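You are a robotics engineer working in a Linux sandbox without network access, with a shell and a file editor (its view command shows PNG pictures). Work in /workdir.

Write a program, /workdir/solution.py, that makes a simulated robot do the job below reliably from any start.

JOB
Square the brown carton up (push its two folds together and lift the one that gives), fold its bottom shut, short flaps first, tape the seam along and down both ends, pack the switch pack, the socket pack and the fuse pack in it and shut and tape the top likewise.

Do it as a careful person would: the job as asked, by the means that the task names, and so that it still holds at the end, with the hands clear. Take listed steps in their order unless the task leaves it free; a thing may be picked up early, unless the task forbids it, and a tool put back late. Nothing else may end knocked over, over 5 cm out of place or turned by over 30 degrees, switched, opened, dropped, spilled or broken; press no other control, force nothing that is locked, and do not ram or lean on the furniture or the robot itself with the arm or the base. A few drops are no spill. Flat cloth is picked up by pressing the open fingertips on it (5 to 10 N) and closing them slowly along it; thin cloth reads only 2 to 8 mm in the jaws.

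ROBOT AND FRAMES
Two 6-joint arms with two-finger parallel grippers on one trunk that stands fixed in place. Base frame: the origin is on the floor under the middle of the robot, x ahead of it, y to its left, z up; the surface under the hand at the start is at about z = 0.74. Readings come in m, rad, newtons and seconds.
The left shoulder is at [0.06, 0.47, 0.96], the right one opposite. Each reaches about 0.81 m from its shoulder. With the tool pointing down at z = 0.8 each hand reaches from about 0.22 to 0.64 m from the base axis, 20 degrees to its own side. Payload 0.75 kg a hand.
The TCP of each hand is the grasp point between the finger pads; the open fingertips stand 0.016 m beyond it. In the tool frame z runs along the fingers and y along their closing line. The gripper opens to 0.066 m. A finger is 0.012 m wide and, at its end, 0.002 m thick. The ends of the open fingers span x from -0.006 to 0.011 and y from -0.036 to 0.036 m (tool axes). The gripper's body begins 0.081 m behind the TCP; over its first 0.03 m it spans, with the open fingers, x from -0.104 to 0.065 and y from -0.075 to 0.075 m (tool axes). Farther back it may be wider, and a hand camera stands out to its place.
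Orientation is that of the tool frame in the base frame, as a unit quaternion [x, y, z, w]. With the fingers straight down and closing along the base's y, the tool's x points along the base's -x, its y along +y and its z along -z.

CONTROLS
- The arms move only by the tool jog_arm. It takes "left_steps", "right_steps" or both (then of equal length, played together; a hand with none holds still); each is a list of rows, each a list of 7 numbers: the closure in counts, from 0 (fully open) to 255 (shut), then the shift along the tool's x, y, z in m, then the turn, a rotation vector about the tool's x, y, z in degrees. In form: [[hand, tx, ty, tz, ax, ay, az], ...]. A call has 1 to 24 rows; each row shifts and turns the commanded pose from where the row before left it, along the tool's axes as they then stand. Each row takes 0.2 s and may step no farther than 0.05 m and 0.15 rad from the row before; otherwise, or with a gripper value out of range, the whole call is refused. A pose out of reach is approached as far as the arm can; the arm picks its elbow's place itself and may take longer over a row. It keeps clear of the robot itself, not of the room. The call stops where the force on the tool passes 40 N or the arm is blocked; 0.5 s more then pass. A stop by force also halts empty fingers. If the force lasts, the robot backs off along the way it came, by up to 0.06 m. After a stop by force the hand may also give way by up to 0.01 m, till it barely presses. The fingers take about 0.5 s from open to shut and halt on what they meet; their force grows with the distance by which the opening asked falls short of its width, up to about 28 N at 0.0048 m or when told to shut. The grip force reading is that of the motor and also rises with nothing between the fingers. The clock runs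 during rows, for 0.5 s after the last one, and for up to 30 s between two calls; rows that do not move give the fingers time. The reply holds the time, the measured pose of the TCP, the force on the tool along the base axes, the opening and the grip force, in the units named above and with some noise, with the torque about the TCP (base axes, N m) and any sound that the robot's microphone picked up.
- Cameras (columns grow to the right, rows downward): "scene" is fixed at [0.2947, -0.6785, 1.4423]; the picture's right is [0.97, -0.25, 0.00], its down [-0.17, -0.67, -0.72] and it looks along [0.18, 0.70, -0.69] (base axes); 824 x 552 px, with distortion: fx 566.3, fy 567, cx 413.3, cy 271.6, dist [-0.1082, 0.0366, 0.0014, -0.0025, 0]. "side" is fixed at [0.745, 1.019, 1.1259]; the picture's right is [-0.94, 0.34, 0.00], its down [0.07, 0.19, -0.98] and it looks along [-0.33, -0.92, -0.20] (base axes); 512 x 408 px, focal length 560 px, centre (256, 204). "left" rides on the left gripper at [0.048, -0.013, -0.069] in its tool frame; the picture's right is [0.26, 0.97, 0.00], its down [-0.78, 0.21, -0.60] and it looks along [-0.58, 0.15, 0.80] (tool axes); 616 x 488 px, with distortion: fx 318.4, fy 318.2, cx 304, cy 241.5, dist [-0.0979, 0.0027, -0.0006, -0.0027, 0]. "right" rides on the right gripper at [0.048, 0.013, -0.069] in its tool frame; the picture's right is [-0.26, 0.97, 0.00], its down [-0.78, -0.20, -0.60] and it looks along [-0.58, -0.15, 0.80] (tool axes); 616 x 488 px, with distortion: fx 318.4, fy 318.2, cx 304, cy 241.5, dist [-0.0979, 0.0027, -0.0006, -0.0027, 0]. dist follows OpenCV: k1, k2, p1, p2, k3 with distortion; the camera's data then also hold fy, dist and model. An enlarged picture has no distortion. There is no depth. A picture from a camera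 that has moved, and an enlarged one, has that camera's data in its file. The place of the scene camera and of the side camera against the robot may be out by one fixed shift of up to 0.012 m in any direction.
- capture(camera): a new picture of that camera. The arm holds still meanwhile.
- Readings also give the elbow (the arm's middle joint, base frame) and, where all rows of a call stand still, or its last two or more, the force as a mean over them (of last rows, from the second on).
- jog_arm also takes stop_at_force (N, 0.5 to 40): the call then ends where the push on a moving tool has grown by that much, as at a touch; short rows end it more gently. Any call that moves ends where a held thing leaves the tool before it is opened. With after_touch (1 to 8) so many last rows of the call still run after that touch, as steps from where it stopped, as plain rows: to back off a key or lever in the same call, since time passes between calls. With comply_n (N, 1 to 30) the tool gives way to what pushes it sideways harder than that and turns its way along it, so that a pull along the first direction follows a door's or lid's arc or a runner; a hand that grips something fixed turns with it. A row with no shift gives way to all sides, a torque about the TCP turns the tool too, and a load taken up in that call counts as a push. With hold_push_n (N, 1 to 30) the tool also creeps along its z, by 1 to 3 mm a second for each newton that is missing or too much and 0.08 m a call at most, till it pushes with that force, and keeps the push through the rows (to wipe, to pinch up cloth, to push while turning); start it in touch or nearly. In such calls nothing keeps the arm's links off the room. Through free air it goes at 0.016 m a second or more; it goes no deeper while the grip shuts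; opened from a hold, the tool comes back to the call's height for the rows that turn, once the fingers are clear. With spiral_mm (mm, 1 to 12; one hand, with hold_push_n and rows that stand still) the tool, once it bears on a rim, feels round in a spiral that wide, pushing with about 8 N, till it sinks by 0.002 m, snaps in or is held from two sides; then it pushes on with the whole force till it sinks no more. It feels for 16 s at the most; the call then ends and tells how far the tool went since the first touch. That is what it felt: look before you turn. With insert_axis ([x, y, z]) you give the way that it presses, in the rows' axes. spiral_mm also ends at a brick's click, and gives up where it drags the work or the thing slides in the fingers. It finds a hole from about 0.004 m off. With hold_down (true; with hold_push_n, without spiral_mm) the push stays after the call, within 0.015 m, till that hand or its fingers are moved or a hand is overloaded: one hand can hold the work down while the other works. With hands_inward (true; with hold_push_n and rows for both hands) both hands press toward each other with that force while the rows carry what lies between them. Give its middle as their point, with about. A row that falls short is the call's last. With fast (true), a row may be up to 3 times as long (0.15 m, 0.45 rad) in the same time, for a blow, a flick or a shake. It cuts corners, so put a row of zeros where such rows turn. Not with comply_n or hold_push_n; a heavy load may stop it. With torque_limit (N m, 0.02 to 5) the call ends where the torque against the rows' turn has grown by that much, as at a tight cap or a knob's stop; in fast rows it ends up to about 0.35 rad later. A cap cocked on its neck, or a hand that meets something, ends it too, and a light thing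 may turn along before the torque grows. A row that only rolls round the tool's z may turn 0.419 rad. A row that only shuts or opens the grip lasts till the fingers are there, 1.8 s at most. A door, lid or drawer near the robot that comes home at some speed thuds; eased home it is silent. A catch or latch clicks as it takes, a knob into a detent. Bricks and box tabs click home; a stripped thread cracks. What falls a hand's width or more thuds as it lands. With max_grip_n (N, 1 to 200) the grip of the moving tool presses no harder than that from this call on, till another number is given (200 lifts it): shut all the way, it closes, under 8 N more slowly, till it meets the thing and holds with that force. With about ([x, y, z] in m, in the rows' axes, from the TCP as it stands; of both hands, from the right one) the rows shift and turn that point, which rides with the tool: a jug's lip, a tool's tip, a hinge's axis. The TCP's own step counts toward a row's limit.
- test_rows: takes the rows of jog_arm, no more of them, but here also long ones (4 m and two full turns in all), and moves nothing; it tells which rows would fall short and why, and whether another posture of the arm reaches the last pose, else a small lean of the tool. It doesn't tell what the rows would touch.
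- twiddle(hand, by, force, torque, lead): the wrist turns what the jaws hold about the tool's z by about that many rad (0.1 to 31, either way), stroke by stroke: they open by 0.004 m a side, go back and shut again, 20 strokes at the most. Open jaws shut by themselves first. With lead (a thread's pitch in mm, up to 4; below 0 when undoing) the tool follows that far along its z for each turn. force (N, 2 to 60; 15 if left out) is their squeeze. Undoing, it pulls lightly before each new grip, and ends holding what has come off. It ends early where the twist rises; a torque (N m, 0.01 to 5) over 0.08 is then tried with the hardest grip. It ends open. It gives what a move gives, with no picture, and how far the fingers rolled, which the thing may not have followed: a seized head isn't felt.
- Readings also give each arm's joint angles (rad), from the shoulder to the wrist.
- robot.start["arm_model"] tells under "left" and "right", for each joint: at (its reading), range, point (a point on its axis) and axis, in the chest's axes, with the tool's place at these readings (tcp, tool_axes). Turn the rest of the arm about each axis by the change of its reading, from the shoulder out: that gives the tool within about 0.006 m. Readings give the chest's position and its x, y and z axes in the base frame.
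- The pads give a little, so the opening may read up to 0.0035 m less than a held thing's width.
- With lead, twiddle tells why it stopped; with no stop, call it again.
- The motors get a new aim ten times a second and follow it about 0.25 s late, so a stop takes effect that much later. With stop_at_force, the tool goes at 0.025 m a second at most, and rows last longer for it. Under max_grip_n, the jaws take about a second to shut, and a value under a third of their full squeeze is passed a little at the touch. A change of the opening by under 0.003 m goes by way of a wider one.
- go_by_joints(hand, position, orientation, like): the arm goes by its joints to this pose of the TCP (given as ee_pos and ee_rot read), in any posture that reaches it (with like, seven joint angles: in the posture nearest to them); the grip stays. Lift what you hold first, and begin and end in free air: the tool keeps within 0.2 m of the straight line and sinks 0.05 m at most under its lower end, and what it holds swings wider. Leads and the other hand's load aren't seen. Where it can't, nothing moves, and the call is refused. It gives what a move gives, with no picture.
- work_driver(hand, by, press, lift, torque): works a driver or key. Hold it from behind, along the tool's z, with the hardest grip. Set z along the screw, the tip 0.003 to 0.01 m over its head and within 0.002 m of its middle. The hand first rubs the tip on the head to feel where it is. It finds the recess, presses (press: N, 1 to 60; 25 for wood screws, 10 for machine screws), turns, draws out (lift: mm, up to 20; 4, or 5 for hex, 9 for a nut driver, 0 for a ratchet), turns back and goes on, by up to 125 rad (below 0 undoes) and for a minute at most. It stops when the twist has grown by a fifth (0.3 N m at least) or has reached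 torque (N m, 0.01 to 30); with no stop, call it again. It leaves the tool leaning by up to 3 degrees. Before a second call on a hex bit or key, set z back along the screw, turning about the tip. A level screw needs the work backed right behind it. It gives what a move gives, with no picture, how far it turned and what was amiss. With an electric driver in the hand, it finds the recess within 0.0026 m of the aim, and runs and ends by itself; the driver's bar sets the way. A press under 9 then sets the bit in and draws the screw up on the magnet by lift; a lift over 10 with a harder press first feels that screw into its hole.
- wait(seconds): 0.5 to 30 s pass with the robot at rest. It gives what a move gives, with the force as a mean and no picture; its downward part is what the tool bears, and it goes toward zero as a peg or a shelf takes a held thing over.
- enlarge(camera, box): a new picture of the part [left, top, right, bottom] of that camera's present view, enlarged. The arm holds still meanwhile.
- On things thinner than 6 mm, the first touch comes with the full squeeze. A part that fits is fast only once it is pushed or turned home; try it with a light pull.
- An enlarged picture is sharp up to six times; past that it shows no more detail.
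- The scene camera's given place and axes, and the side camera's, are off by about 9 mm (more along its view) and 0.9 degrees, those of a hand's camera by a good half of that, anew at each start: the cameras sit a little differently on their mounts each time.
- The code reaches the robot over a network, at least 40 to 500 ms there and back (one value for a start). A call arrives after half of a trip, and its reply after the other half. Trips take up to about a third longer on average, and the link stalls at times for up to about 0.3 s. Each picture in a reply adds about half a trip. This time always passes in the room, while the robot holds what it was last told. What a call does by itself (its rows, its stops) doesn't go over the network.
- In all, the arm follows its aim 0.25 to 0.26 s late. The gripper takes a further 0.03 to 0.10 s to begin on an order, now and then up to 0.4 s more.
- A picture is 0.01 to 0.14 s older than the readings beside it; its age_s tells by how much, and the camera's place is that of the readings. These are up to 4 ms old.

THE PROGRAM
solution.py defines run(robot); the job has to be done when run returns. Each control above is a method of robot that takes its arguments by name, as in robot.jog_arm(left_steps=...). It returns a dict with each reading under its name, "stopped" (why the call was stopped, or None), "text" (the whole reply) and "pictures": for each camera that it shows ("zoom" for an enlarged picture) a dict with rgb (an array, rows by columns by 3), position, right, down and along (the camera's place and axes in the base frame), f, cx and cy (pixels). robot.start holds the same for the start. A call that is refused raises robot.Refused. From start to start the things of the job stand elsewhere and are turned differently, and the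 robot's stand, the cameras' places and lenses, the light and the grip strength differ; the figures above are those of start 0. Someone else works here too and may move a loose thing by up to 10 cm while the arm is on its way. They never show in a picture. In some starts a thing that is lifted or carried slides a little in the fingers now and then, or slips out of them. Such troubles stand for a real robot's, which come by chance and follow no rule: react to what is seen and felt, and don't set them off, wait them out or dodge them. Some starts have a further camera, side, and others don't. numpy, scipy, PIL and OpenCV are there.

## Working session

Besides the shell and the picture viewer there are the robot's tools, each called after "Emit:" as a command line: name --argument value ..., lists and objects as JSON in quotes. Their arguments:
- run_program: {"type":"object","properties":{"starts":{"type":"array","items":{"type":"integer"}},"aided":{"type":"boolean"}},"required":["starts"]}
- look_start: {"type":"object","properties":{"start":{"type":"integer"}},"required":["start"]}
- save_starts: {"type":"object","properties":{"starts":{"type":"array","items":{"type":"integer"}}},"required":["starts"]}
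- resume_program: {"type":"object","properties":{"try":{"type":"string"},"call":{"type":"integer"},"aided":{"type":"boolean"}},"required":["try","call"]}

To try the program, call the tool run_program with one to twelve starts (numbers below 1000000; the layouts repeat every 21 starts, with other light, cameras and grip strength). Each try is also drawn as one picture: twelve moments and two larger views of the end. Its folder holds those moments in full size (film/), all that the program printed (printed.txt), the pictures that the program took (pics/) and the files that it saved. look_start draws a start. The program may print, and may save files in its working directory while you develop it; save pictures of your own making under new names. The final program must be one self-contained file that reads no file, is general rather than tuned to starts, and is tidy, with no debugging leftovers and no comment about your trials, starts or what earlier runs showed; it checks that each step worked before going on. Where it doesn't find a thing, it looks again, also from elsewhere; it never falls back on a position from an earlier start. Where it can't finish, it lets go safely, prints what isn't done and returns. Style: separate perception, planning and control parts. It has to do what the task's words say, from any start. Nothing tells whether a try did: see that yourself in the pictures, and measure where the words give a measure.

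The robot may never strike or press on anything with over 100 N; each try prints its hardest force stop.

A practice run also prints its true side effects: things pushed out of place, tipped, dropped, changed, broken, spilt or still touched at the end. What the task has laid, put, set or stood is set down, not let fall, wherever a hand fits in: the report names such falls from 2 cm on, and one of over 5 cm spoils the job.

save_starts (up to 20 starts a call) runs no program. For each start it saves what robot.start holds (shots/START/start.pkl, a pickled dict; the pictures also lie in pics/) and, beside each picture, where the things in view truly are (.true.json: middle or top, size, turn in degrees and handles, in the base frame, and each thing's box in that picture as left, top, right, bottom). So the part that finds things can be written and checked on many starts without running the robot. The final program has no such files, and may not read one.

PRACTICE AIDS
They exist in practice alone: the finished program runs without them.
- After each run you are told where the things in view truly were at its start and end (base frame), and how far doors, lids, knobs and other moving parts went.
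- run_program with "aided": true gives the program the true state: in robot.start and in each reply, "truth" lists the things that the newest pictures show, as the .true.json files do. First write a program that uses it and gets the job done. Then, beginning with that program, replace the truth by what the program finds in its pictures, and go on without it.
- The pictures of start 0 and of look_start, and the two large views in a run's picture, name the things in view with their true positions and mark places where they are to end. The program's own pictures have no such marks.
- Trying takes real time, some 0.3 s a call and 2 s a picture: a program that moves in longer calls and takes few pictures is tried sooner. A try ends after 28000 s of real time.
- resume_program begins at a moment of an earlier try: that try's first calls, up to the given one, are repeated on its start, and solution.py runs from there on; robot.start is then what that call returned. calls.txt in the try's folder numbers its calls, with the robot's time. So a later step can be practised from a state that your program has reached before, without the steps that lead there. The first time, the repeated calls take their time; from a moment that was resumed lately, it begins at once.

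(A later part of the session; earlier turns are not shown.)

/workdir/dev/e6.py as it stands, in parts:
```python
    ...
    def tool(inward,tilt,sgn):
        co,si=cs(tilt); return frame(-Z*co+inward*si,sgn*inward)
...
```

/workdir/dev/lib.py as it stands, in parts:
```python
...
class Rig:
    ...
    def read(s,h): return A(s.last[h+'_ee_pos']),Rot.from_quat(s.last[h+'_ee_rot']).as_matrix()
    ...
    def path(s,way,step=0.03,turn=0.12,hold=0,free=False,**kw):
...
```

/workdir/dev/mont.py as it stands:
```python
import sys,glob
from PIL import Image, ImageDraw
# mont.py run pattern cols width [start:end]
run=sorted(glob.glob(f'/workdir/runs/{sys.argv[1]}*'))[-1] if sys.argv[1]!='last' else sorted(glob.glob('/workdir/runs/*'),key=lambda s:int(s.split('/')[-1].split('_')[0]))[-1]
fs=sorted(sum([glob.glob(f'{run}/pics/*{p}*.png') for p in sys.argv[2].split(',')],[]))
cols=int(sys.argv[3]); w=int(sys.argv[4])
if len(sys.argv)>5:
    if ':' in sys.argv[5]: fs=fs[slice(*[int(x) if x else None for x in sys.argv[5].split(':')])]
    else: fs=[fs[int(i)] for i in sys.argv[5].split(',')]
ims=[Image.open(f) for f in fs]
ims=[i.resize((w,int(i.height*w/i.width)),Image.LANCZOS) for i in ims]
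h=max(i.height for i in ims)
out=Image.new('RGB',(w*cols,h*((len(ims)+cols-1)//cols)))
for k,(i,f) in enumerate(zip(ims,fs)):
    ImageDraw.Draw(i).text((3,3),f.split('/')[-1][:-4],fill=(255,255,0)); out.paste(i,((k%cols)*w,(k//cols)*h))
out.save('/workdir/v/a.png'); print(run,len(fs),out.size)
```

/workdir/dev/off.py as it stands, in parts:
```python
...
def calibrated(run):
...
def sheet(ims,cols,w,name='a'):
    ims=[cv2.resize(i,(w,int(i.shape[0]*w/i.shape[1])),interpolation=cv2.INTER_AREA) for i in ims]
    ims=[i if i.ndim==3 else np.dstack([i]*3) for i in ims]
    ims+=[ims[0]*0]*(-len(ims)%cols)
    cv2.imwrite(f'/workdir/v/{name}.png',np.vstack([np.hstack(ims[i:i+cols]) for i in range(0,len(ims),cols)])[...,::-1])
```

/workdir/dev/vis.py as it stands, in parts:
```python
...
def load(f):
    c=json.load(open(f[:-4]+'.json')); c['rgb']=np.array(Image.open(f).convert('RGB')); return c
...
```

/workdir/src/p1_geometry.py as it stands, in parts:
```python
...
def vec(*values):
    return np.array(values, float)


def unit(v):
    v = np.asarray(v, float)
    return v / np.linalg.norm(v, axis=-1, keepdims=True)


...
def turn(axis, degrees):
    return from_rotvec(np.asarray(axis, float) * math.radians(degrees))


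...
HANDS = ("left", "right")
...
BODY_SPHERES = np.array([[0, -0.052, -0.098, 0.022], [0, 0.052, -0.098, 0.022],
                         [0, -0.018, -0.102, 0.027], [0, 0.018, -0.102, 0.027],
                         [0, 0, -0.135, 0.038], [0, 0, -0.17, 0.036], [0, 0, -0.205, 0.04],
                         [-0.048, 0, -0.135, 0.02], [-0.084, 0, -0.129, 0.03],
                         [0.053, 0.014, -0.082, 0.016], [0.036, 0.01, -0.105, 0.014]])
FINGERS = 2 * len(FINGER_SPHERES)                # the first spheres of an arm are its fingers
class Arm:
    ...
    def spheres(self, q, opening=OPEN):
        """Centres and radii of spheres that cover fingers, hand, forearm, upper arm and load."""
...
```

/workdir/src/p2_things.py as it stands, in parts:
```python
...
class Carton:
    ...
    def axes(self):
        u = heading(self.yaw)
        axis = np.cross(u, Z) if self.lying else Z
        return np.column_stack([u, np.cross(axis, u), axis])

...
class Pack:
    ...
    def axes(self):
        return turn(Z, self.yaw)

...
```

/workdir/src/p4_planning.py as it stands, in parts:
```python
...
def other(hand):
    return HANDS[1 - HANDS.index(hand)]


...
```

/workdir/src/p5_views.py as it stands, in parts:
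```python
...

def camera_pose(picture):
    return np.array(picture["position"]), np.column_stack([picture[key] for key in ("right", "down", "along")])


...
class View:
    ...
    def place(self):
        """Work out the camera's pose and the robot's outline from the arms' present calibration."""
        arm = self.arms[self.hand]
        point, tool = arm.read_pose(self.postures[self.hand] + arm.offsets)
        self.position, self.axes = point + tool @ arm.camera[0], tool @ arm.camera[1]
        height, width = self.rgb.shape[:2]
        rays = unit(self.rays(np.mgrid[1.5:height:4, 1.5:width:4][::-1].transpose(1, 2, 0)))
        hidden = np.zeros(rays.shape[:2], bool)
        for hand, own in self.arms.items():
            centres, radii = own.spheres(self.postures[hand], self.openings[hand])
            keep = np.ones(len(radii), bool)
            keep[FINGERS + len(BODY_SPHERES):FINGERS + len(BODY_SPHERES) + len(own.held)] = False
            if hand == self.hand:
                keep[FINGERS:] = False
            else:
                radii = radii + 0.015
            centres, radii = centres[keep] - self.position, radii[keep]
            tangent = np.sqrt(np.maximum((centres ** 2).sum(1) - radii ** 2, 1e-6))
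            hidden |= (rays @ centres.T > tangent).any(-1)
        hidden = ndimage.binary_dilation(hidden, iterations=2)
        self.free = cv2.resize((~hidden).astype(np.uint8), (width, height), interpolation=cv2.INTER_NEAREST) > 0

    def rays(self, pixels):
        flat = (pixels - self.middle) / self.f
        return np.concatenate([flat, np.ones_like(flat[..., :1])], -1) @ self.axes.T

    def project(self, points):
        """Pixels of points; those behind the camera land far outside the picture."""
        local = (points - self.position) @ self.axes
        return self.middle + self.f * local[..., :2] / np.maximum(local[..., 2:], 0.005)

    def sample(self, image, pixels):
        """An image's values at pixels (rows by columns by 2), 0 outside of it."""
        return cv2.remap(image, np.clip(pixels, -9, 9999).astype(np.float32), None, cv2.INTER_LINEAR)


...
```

```bash
cd /workdir && python3 - <<'E'
s=open('src/p5_views.py').read()
old=s[s.index("        height, width = self.rgb.shape[:2]\n        rays"):s.index("    def rays(self")]
new='''        hidden = np.zeros(self.rgb.shape[:2], np.uint8)
        for side in (1, -1):
            finger = (FINGER_OUTLINE + self.openings[self.hand] / 2 * Y) * vec(1, side, 1)
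            self.paint(hidden, point + finger @ tool.T)
        partner = other(self.hand)
        centres, radii = self.arms[partner].spheres(self.postures[partner], self.openings[partner])
        first = FINGERS + len(BODY_SPHERES)
        for k, (centre, radius) in enumerate(zip(centres, radii + 0.012)):
            if not first <= k < first + len(self.arms[partner].held):
                self.paint(hidden, centre + radius * BALL)
        self.free = cv2.dilate(hidden, np.ones((11, 11), np.uint8)) == 0

    def paint(self, image, points, scale=1.0):
        """Fill in the outline of a convex body, in an image of that scale."""
        if ((points - self.position) @ self.axes[:, 2]).max() > 0.01:
            pixels = (np.clip(self.project(points), -9999, 9999) + 0.5) * scale - 0.5
            cv2.fillConvexPoly(image, cv2.convexHull(np.round(16 * pixels).astype(np.int32)), 1, shift=4)

'''
s=s.replace(old,new)
s=s.replace('''

def camera_pose(picture):''','''FINGER_OUTLINE = np.array([[x, y, z] for xs, ys, z in (((-0.003, 0.008), (0, 0.003), 0.016),
                                                       ((-0.047, 0.021), (0.012, 0.042), -0.056))
                           for x in xs for y in ys])
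BALL = unit([point for point in itertools.product((-1, 0, 1), repeat=3) if any(point)])


def camera_pose(picture):''',1)
open('src/p5_views.py','w').write(s)
E
cat > /tmp/t.py <<'E'
exec(open('/workdir/dev/off.py').read())
out=[]
for run in sys.argv[1:]:
    views,pts,miss,truth=calibrated(run); print(run,miss,[np.degrees(views[0].arms[h].offsets).round(1) for h in HANDS])
    xs,ys=np.arange(.1,1,.002),np.arange(.4,-.7,-.002); G=np.stack([*np.meshgrid(xs,ys),np.full((len(ys),len(xs)),.745)],-1)
    S=[]
    for v in views:
        uv=v.project(G); c=v.sample(v.rgb,uv).astype('f4'); c[v.sample(v.free.astype('u1'),uv)==0]=np.nan; S.append(c)
    im=np.nan_to_num(np.nanmedian(S,0)).astype('u1')
    for p in pts:
        if .78<p[2]<1.2: cv2.circle(im,(int((p[0]-.1)/.002),int((.4-p[1])/.002)),1,(int(min(255,(p[2]-.78)*1000)),0,255),-1)
    for x in np.arange(.2,1,.1): cv2.line(im,(int((x-.1)/.002),0),(int((x-.1)/.002),8),(255,255,0))
    for y in np.arange(-.6,.4,.1): cv2.line(im,(0,int((.4-y)/.002)),(8,int((.4-y)/.002)),(255,255,0))
    out.append(im)
sheet(out,4,430)
E
python3 /tmp/t.py 057_start19 058_start15 058_start9 2>&1 | grep -v -i warn
```

```text
  im=np.nan_to_num(np.nanmedian(S,0)).astype('u1')
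057_start19 0.35034272498677743 [array([ 1.7,  0.5, -0.1, -5.2,  0.7,  2.7]), array([-0.7, -0.2,  0.2,  2.5,  1.5,  0.1])]
058_start15 0.2976070022085999 [array([-1.4,  0.2, -0.1,  2.7,  0.9, -2.6]), array([-1.2, -0.1,  0.1,  3.9, -0.4, -1.3])]
058_start9 0.38289194594322307 [array([ 0.4,  0.6,  0.2, -3.2,  2. , -0.8]), array([ 0.7,  0.5, -0.1, -0.2, -0.3,  2.3])]
```

View /workdir/v/a.png

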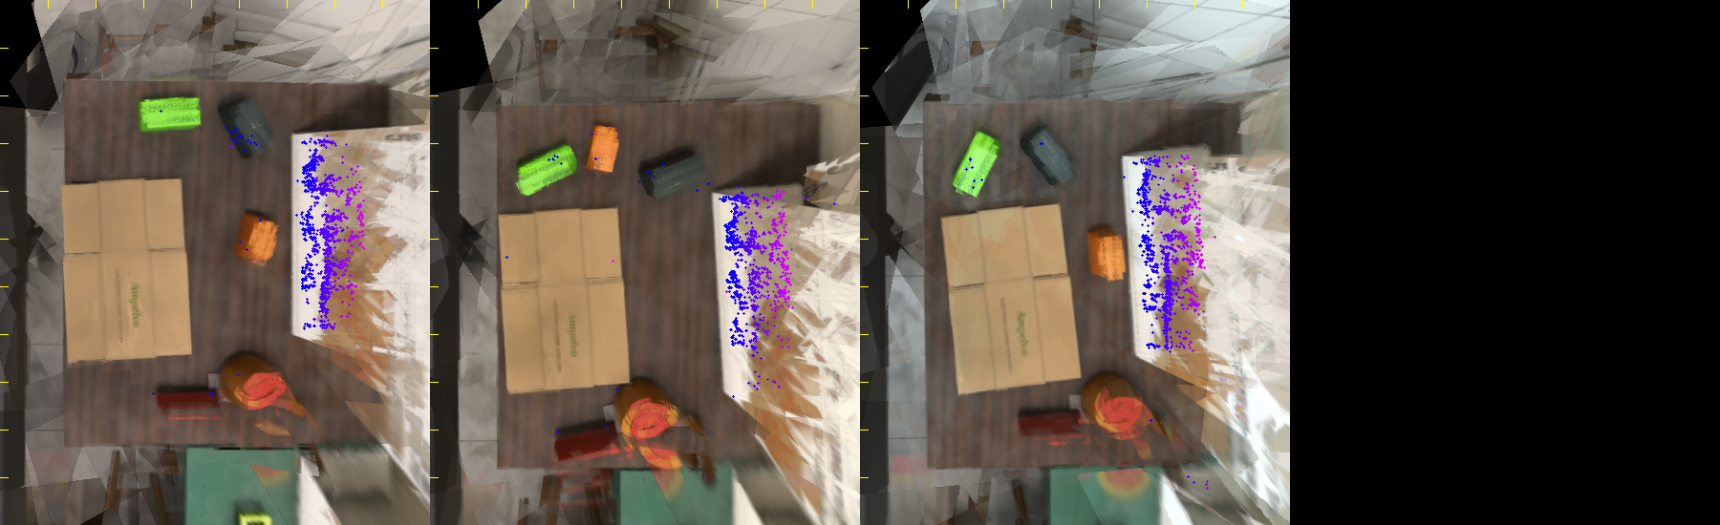

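```bash
cd /workdir && cat > /tmp/t.py <<'E'
import sys,json,glob; sys.path.insert(0,'/workdir/dev'); from vis import *
R={}
for s in range(20):
    T={}
    for f in glob.glob(f'/workdir/shots/{s}/pics/*.true.json'):
        for x in json.load(open(f))['things']: T[x['name']]=x
    c=load(f'/workdir/shots/{s}/pics/000_scene.png'); hsv=cv2.cvtColor(c['rgb'].astype('f4')/255,cv2.COLOR_RGB2HSV)
    def col(P,n):
        u,v=project(c,P).astype(int)
        if not(8<u<815 and 8<v<543): return
        m=np.median(c['rgb'][v-5:v+6,u-5:u+6].reshape(-1,3),0)
        R.setdefault(n,[]).append(np.r_[cv2.cvtColor(m[None,None].astype('f4')/255,cv2.COLOR_RGB2HSV)[0,0],np.log(m[0]/m[1]),np.log(m[2]/m[1])])
    for n in('switch pack','socket pack','fuse pack'): col(np.array(T[n]['centre'])+[0,0,.012],n)
    C=np.array(T['brown carton']['centre']); col(C+[0.03,-.05,.01],'carton'); col([C[0]+.17,C[1]-.13,.74],'table')
    if 'red tape gun' in T and T['red tape gun'].get('handles'): col(T['red tape gun']['handles'][0],'handle')
np.set_printoptions(precision=2,suppress=True,linewidth=220)
for n,v in R.items():
    v=np.array(v); print(n)
    for k,nm in enumerate(('H','S','V','r/g','b/g')): print('  ',nm,np.round(v[:,k],0 if k==0 else 2))
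E
python3 /tmp/t.py
```

```text
switch pack
   H [93. 96. 92. 93. 89. 98. 92. 89. 91. 91. 92. 96. 93. 60. 91. 45. 92. 89. 37. 69.]
   S [0.84 0.55 0.84 0.84 0.85 0.6  0.62 0.7  0.69 0.76 0.78 0.68 0.69 0.23 0.63 0.05 0.85 0.74 0.35 0.27]
   V [0.87 0.99 0.86 0.79 0.9  0.92 0.96 0.96 0.87 1.   1.   0.8  1.   0.09 0.92 0.34 0.87 0.92 0.09 0.1 ]
   r/g [-0.63 -0.4  -0.6  -0.61 -0.53 -0.48 -0.41 -0.41 -0.44 -0.49 -0.54 -0.53 -0.47  0.   -0.39  0.01 -0.6  -0.45  0.14 -0.04]
   b/g [-1.82 -0.81 -1.86 -1.81 -1.88 -0.93 -0.98 -1.19 -1.17 -1.41 -1.53 -1.15 -1.18 -0.26 -0.99 -0.04 -1.91 -1.34 -0.29 -0.31]
socket pack
   H [168. 168. 174. 172. 108. 192.  83.  28.  80.  43. 147. 150. 111.  20.  70. 120. 137.  51.  38. 153.]
   S [0.18 0.15 0.17 0.16 0.09 0.14 0.1  0.14 0.09 0.16 0.16 0.05 0.1  0.06 0.06 0.08 0.11 0.2  0.18 0.16]
   V [0.22 0.4  0.23 0.19 0.21 0.29 0.33 0.36 0.27 0.17 0.27 0.33 0.28 0.2  0.38 0.26 0.24 0.14 0.24 0.23]
   r/g [-0.2  -0.16 -0.19 -0.18 -0.08 -0.12 -0.04  0.08 -0.03  0.05 -0.18 -0.05 -0.09  0.04 -0.01 -0.08 -0.12  0.03  0.07 -0.17]
   b/g [-0.04 -0.03 -0.02 -0.02 -0.1   0.03 -0.1  -0.07 -0.09 -0.13 -0.09 -0.02 -0.1  -0.02 -0.06 -0.08 -0.08 -0.19 -0.13 -0.07]
fuse pack
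   H [29. 32. 28. 26. 25. 27. 27. 28. 25. 31. 25. 24. 27. 28. 26. 25. 26. 28. 23. 28.]
   S [0.72 0.59 0.72 0.79 0.83 0.69 0.72 0.72 0.77 0.72 0.84 0.66 0.75 0.72 0.63 0.7  0.82 0.7  0.78 0.77]
   V [0.89 0.94 0.84 0.87 0.95 0.91 0.93 0.96 0.84 1.   0.67 0.93 1.   1.   0.97 0.94 0.85 0.95 0.65 0.96]
   r/g [0.46 0.32 0.48 0.6  0.64 0.48 0.51 0.49 0.6  0.43 0.68 0.51 0.53 0.48 0.44 0.52 0.63 0.46 0.67 0.54]
   b/g [-0.81 -0.56 -0.8  -0.98 -1.11 -0.69 -0.76 -0.78 -0.87 -0.84 -1.12 -0.57 -0.86 -0.81 -0.56 -0.69 -1.06 -0.75 -0.86 -0.95]
carton
   H [34. 40. 33. 30. 29. 33. 34. 31. 29. 34. 35. 32. 34. 32. 31. 32. 30. 32. 29. 32.]
   S [0.39 0.37 0.37 0.4  0.48 0.37 0.45 0.48 0.5  0.45 0.43 0.41 0.45 0.45 0.45 0.44 0.45 0.46 0.52 0.43]
   V [0.64 0.67 0.79 0.59 0.69 0.64 0.71 0.85 0.51 0.71 0.65 0.59 0.65 0.62 0.8  0.67 0.53 0.76 0.52 0.58]
   r/g [0.19 0.13 0.18 0.23 0.28 0.18 0.21 0.26 0.31 0.21 0.2  0.21 0.21 0.24 0.24 0.23 0.26 0.25 0.32 0.23]
   b/g [-0.31 -0.34 -0.28 -0.29 -0.37 -0.28 -0.39 -0.39 -0.39 -0.38 -0.37 -0.32 -0.39 -0.36 -0.35 -0.36 -0.34 -0.37 -0.42 -0.34]
table
   H [22. 39. 32. 16. 30. 16. 25. 31. 36. 28. 29. 22. 24. 21. 23. 21. 23. 24. 31. 24.]
   S [0.24 0.35 0.37 0.28 0.46 0.22 0.42 0.47 0.28 0.27 0.25 0.3  0.32 0.3  0.32 0.29 0.27 0.26 0.5  0.23]
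   V [0.36 0.86 0.81 0.27 0.76 0.38 0.38 0.9  0.07 0.4  0.39 0.35 0.39 0.4  0.41 0.38 0.26 0.37 0.71 0.35]
   r/g [0.16 0.13 0.19 0.23 0.26 0.18 0.27 0.26 0.12 0.16 0.14 0.21 0.21 0.22 0.22 0.21 0.18 0.17 0.27 0.15]
   b/g [-0.11 -0.3  -0.27 -0.1  -0.36 -0.08 -0.27 -0.38 -0.21 -0.16 -0.15 -0.15 -0.17 -0.14 -0.17 -0.14 -0.14 -0.13 -0.42 -0.11]
handle
   H [5. 5. 8. 8. 3. 5.]
   S [0.6  0.82 0.83 0.67 0.71 0.76]
   V [0.69 0.43 0.26 0.22 0.69 0.79]
   r/g [0.81 1.36 1.3  0.87 1.11 1.19]
   b/g [-0.11 -0.34 -0.49 -0.25 -0.13 -0.24]
```

Emit:
run_program --starts '[16,11]' --aided true

```text
start 16: the program ran to its end; ended at 101 s after 43 calls; force stops 0; side effects: none; picture: runs/059_start16/film.png
truly, at the start (base frame, m): brown carton middle [0.307, -0.133, 0.742], turned -85.0 degrees; switch pack middle [0.241, 0.068, 0.757], turned 128.0 degrees; brown carton inside top [0.262, -0.137, 0.818], turned -85.0 degrees; socket pack middle [0.392, 0.076, 0.759], turned -18.0 degrees; fuse pack middle [0.602, -0.17, 0.757], turned 92.0 degrees; brown carton back top flap middle [0.408, -0.275, 0.751], turned to 0.0 degrees (shut 90.0, open 0.0); brown carton right top flap middle [0.408, -0.31, 0.744], turned to -0.0 degrees (shut 90.0, open 0.0); brown carton left top flap middle [0.388, -0.091, 0.748], turned to 0.0 degrees (shut 90.0, open 0.0); brown carton left wall middle [0.303, -0.098, 0.748], turned to 2.0 degrees (shut 90.0, open 0.0); brown carton back wall middle [0.32, -0.283, 0.751], turned to 178.0 degrees (shut 90.0, open 0.0); brown carton right wall middle [0.323, -0.318, 0.744], turned to 2.0 degrees (shut 90.0, open 0.0); red tape gun middle [0.443, -0.465, 0.769], turned 16.0 degrees; brown carton front top flap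 middle [0.395, -0.125, 0.742], turned to 0.0 degrees (shut 90.0, open 0.0); brown carton left bottom flap middle [0.219, -0.106, 0.748], turned to 0.0 degrees (shut 90.0, open 0.0); brown carton back bottom flap middle [0.231, -0.291, 0.751], turned to 0.0 degrees (shut 90.0, open 0.0); brown carton right bottom flap middle [0.238, -0.325, 0.744], turned to -0.0 degrees (shut 90.0, open 0.0)
truly, at the end (base frame, m): brown carton middle [0.307, -0.133, 0.742], turned -85.0 degrees; switch pack middle [0.241, 0.068, 0.757], turned 128.0 degrees; brown carton inside top [0.262, -0.137, 0.818], turned -85.0 degrees; socket pack middle [0.392, 0.076, 0.759], turned -18.0 degrees; fuse pack middle [0.602, -0.17, 0.757], turned 92.0 degrees; red tape gun middle [0.443, -0.465, 0.769], turned 16.0 degrees; brown carton right top flap middle [0.408, -0.31, 0.744], turned to -0.0 degrees (shut 90.0, open 0.0); brown carton back top flap middle [0.408, -0.275, 0.751], turned to 0.0 degrees (shut 90.0, open 0.0); brown carton right wall middle [0.323, -0.318, 0.744], turned to 2.0 degrees (shut 90.0, open 0.0); brown carton back wall middle [0.32, -0.283, 0.751], turned to 178.0 degrees (shut 90.0, open 0.0); brown carton right bottom flap middle [0.238, -0.325, 0.744], turned to -0.0 degrees (shut 90.0, open 0.0); brown carton back bottom flap middle [0.231, -0.291, 0.751], turned to 0.0 degrees (shut 90.0, open 0.0); brown carton front top flap middle [0.395, -0.125, 0.742], turned to 0.0 degrees (shut 90.0, open 0.0); brown carton left top flap middle [0.388, -0.091, 0.748], turned to 0.0 degrees (shut 90.0, open 0.0)
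truly, parts that move: brown carton back top flap turns from 90 (shut) to 0 (open) degrees: 0 at the start, 0 to 0 on the way, 0 at the end; brown carton right top flap turns from 90 (shut) to 0 (open) degrees: -0 at the start, -0 to -0 on the way, -0 at the end; brown carton left top flap turns from 90 (shut) to 0 (open) degrees: 0 at the start, 0 to 0 on the way, 0 at the end; brown carton left wall turns from 90 (shut) to 0 (open) degrees: 2 at the start, 2 to 2 on the way, 2 at the end; brown carton back wall turns from 90 (shut) to 0 (open) degrees: 178 at the start, 178 to 178 on the way, 178 at the end; brown carton right wall turns from 90 (shut) to 0 (open) degrees: 2 at the start, 2 to 2 on the way, 2 at the end; brown carton front top flap turns from 90 (shut) to 0 (open) degrees: 0 at the start, 0 to 0 on the way, 0 at the end; brown carton left bottom flap turns from 90 (shut) to 0 (open) degrees: 0 at the start, 0 to 0 on the way, 0 at the end

start 11: the program ran to its end; ended at 94 s after 43 calls; force stops 0; side effects: none; picture: runs/059_start11/film.png
truly, at the start (base frame, m): brown carton middle [0.431, -0.031, 0.742], turned -110.0 degrees; switch pack middle [0.415, 0.175, 0.757], turned -99.0 degrees; brown carton inside top [0.389, -0.016, 0.818], turned -110.0 degrees; socket pack middle [0.676, 0.199, 0.759], turned 5.0 degrees; fuse pack middle [0.656, 0.091, 0.757], turned -177.0 degrees; brown carton back bottom flap middle [0.297, -0.142, 0.751], turned to 0.0 degrees (shut 90.0, open 0.0); brown carton back wall middle [0.381, -0.172, 0.751], turned to 178.0 degrees (shut 90.0, open 0.0); brown carton left bottom flap middle [0.363, 0.031, 0.748], turned to 0.0 degrees (shut 90.0, open 0.0); brown carton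 front bottom flap middle [0.348, -0.001, 0.742], turned to 0.0 degrees (shut 90.0, open 0.0); brown carton back top flap middle [0.464, -0.202, 0.751], turned to 0.0 degrees (shut 90.0, open 0.0); brown carton left wall middle [0.443, 0.002, 0.748], turned to 2.0 degrees (shut 90.0, open 0.0); brown carton front top flap middle [0.515, -0.061, 0.742], turned to 0.0 degrees (shut 90.0, open 0.0); brown carton left top flap middle [0.523, -0.027, 0.748], turned to 0.0 degrees (shut 90.0, open 0.0); red tape gun middle [0.535, -0.358, 0.769], turned -8.0 degrees
truly, at the end (base frame, m): brown carton middle [0.431, -0.031, 0.742], turned -110.0 degrees; switch pack middle [0.415, 0.175, 0.757], turned -99.0 degrees; brown carton inside top [0.389, -0.016, 0.818], turned -110.0 degrees; socket pack middle [0.676, 0.199, 0.759], turned 5.0 degrees; fuse pack middle [0.656, 0.091, 0.757], turned -177.0 degrees; red tape gun middle [0.535, -0.358, 0.769], turned -8.0 degrees; brown carton back top flap middle [0.464, -0.202, 0.751], turned to 0.0 degrees (shut 90.0, open 0.0); brown carton back wall middle [0.381, -0.172, 0.751], turned to 178.0 degrees (shut 90.0, open 0.0); brown carton back bottom flap middle [0.297, -0.142, 0.751], turned to 0.0 degrees (shut 90.0, open 0.0); brown carton front top flap middle [0.515, -0.061, 0.742], turned to 0.0 degrees (shut 90.0, open 0.0)
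truly, parts that move: brown carton back bottom flap turns from 90 (shut) to 0 (open) degrees: 0 at the start, 0 to 0 on the way, 0 at the end; brown carton back wall turns from 90 (shut) to 0 (open) degrees: 178 at the start, 178 to 178 on the way, 178 at the end; brown carton left bottom flap turns from 90 (shut) to 0 (open) degrees: 0 at the start, 0 to 0 on the way, 0 at the end; brown carton front bottom flap turns from 90 (shut) to 0 (open) degrees: 0 at the start, 0 to 0 on the way, 0 at the end; brown carton back top flap turns from 90 (shut) to 0 (open) degrees: 0 at the start, 0 to 0 on the way, 0 at the end; brown carton left wall turns from 90 (shut) to 0 (open) degrees: 2 at the start, 2 to 2 on the way, 2 at the end; brown carton front top flap turns from 90 (shut) to 0 (open) degrees: 0 at the start, 0 to 0 on the way, 0 at the end; brown carton left top flap turns from 90 (shut) to 0 (open) degrees: 0 at the start, 0 to 0 on the way, 0 at the end
```

```bash
cd /workdir && cat > /tmp/t.py <<'E'
exec(open('/workdir/dev/off.py').read())
out=[]
for run in ('059_start11','058_start15'):
    views,pts,miss,truth=calibrated(run); t=truth['red tape gun']; print(run,miss,t)
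    o=np.array(t['handles'][0]); R=turn(Z,t['yaw'])
    for z in (.744,.783,.797):
        xs,ys=np.arange(-.08,.27,.0005),np.arange(.1,-.08,-.0005); G=np.stack([*np.meshgrid(xs,ys),np.zeros((len(ys),len(xs)))],-1)@R.T+vec(o[0],o[1],z)
        best=sorted(views,key=lambda v:np.linalg.norm((v.position-o-R@vec(.13,0,0))[:2]))
        S=[]
        for v in best[:3]:
            uv=v.project(G); c=v.sample(v.rgb,uv).astype('f4'); c[v.sample(v.free.astype('u1'),uv)==0]=np.nan; S.append(c)
        im=np.nan_to_num(np.nanmean(S,0)).astype('u1')
        for x in np.arange(-.05,.27,.05): cv2.line(im,(int((x+.08)/.0005),0),(int((x+.08)/.0005),999),(255,255,0) if abs(x)<1e-6 else (90,120,120))
        for y in (-.05,0,.05): cv2.line(im,(0,int((.1-y)/.0005)),(999,int((.1-y)/.0005)),(255,255,0) if y==0 else (90,120,120))
        out.append(im)
sheet([out[i] for i in (0,3,1,4,2,5)],2,700)
E
python3 /tmp/t.py 2>&1 | grep -v -i "warn\|nanmean"; python3 dev/mont.py 048_start19 zoom,right 3 560; cp v/a.png v/b.png; python3 /tmp/t.py >/dev/null 2>&1
```

```text
059_start11 0.30179988888320075 {'name': 'red tape gun', 'centre': [0.535, -0.358, 0.769], 'size': [0.307, 0.125, 0.058], 'yaw': -8.0, 'tilt': 0, 'foot_top_z': [0.74, 0.798], 'handles': [[0.44, -0.362, 0.769]]}
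058_start15 0.2976070022085999 {'name': 'red tape gun', 'centre': [0.503, -0.471, 0.769], 'size': [0.307, 0.125, 0.058], 'yaw': 12.0, 'tilt': 0, 'foot_top_z': [0.74, 0.798], 'handles': [[0.415, -0.508, 0.769]]}
/workdir/runs/048_start19 6 (1680, 892)
```

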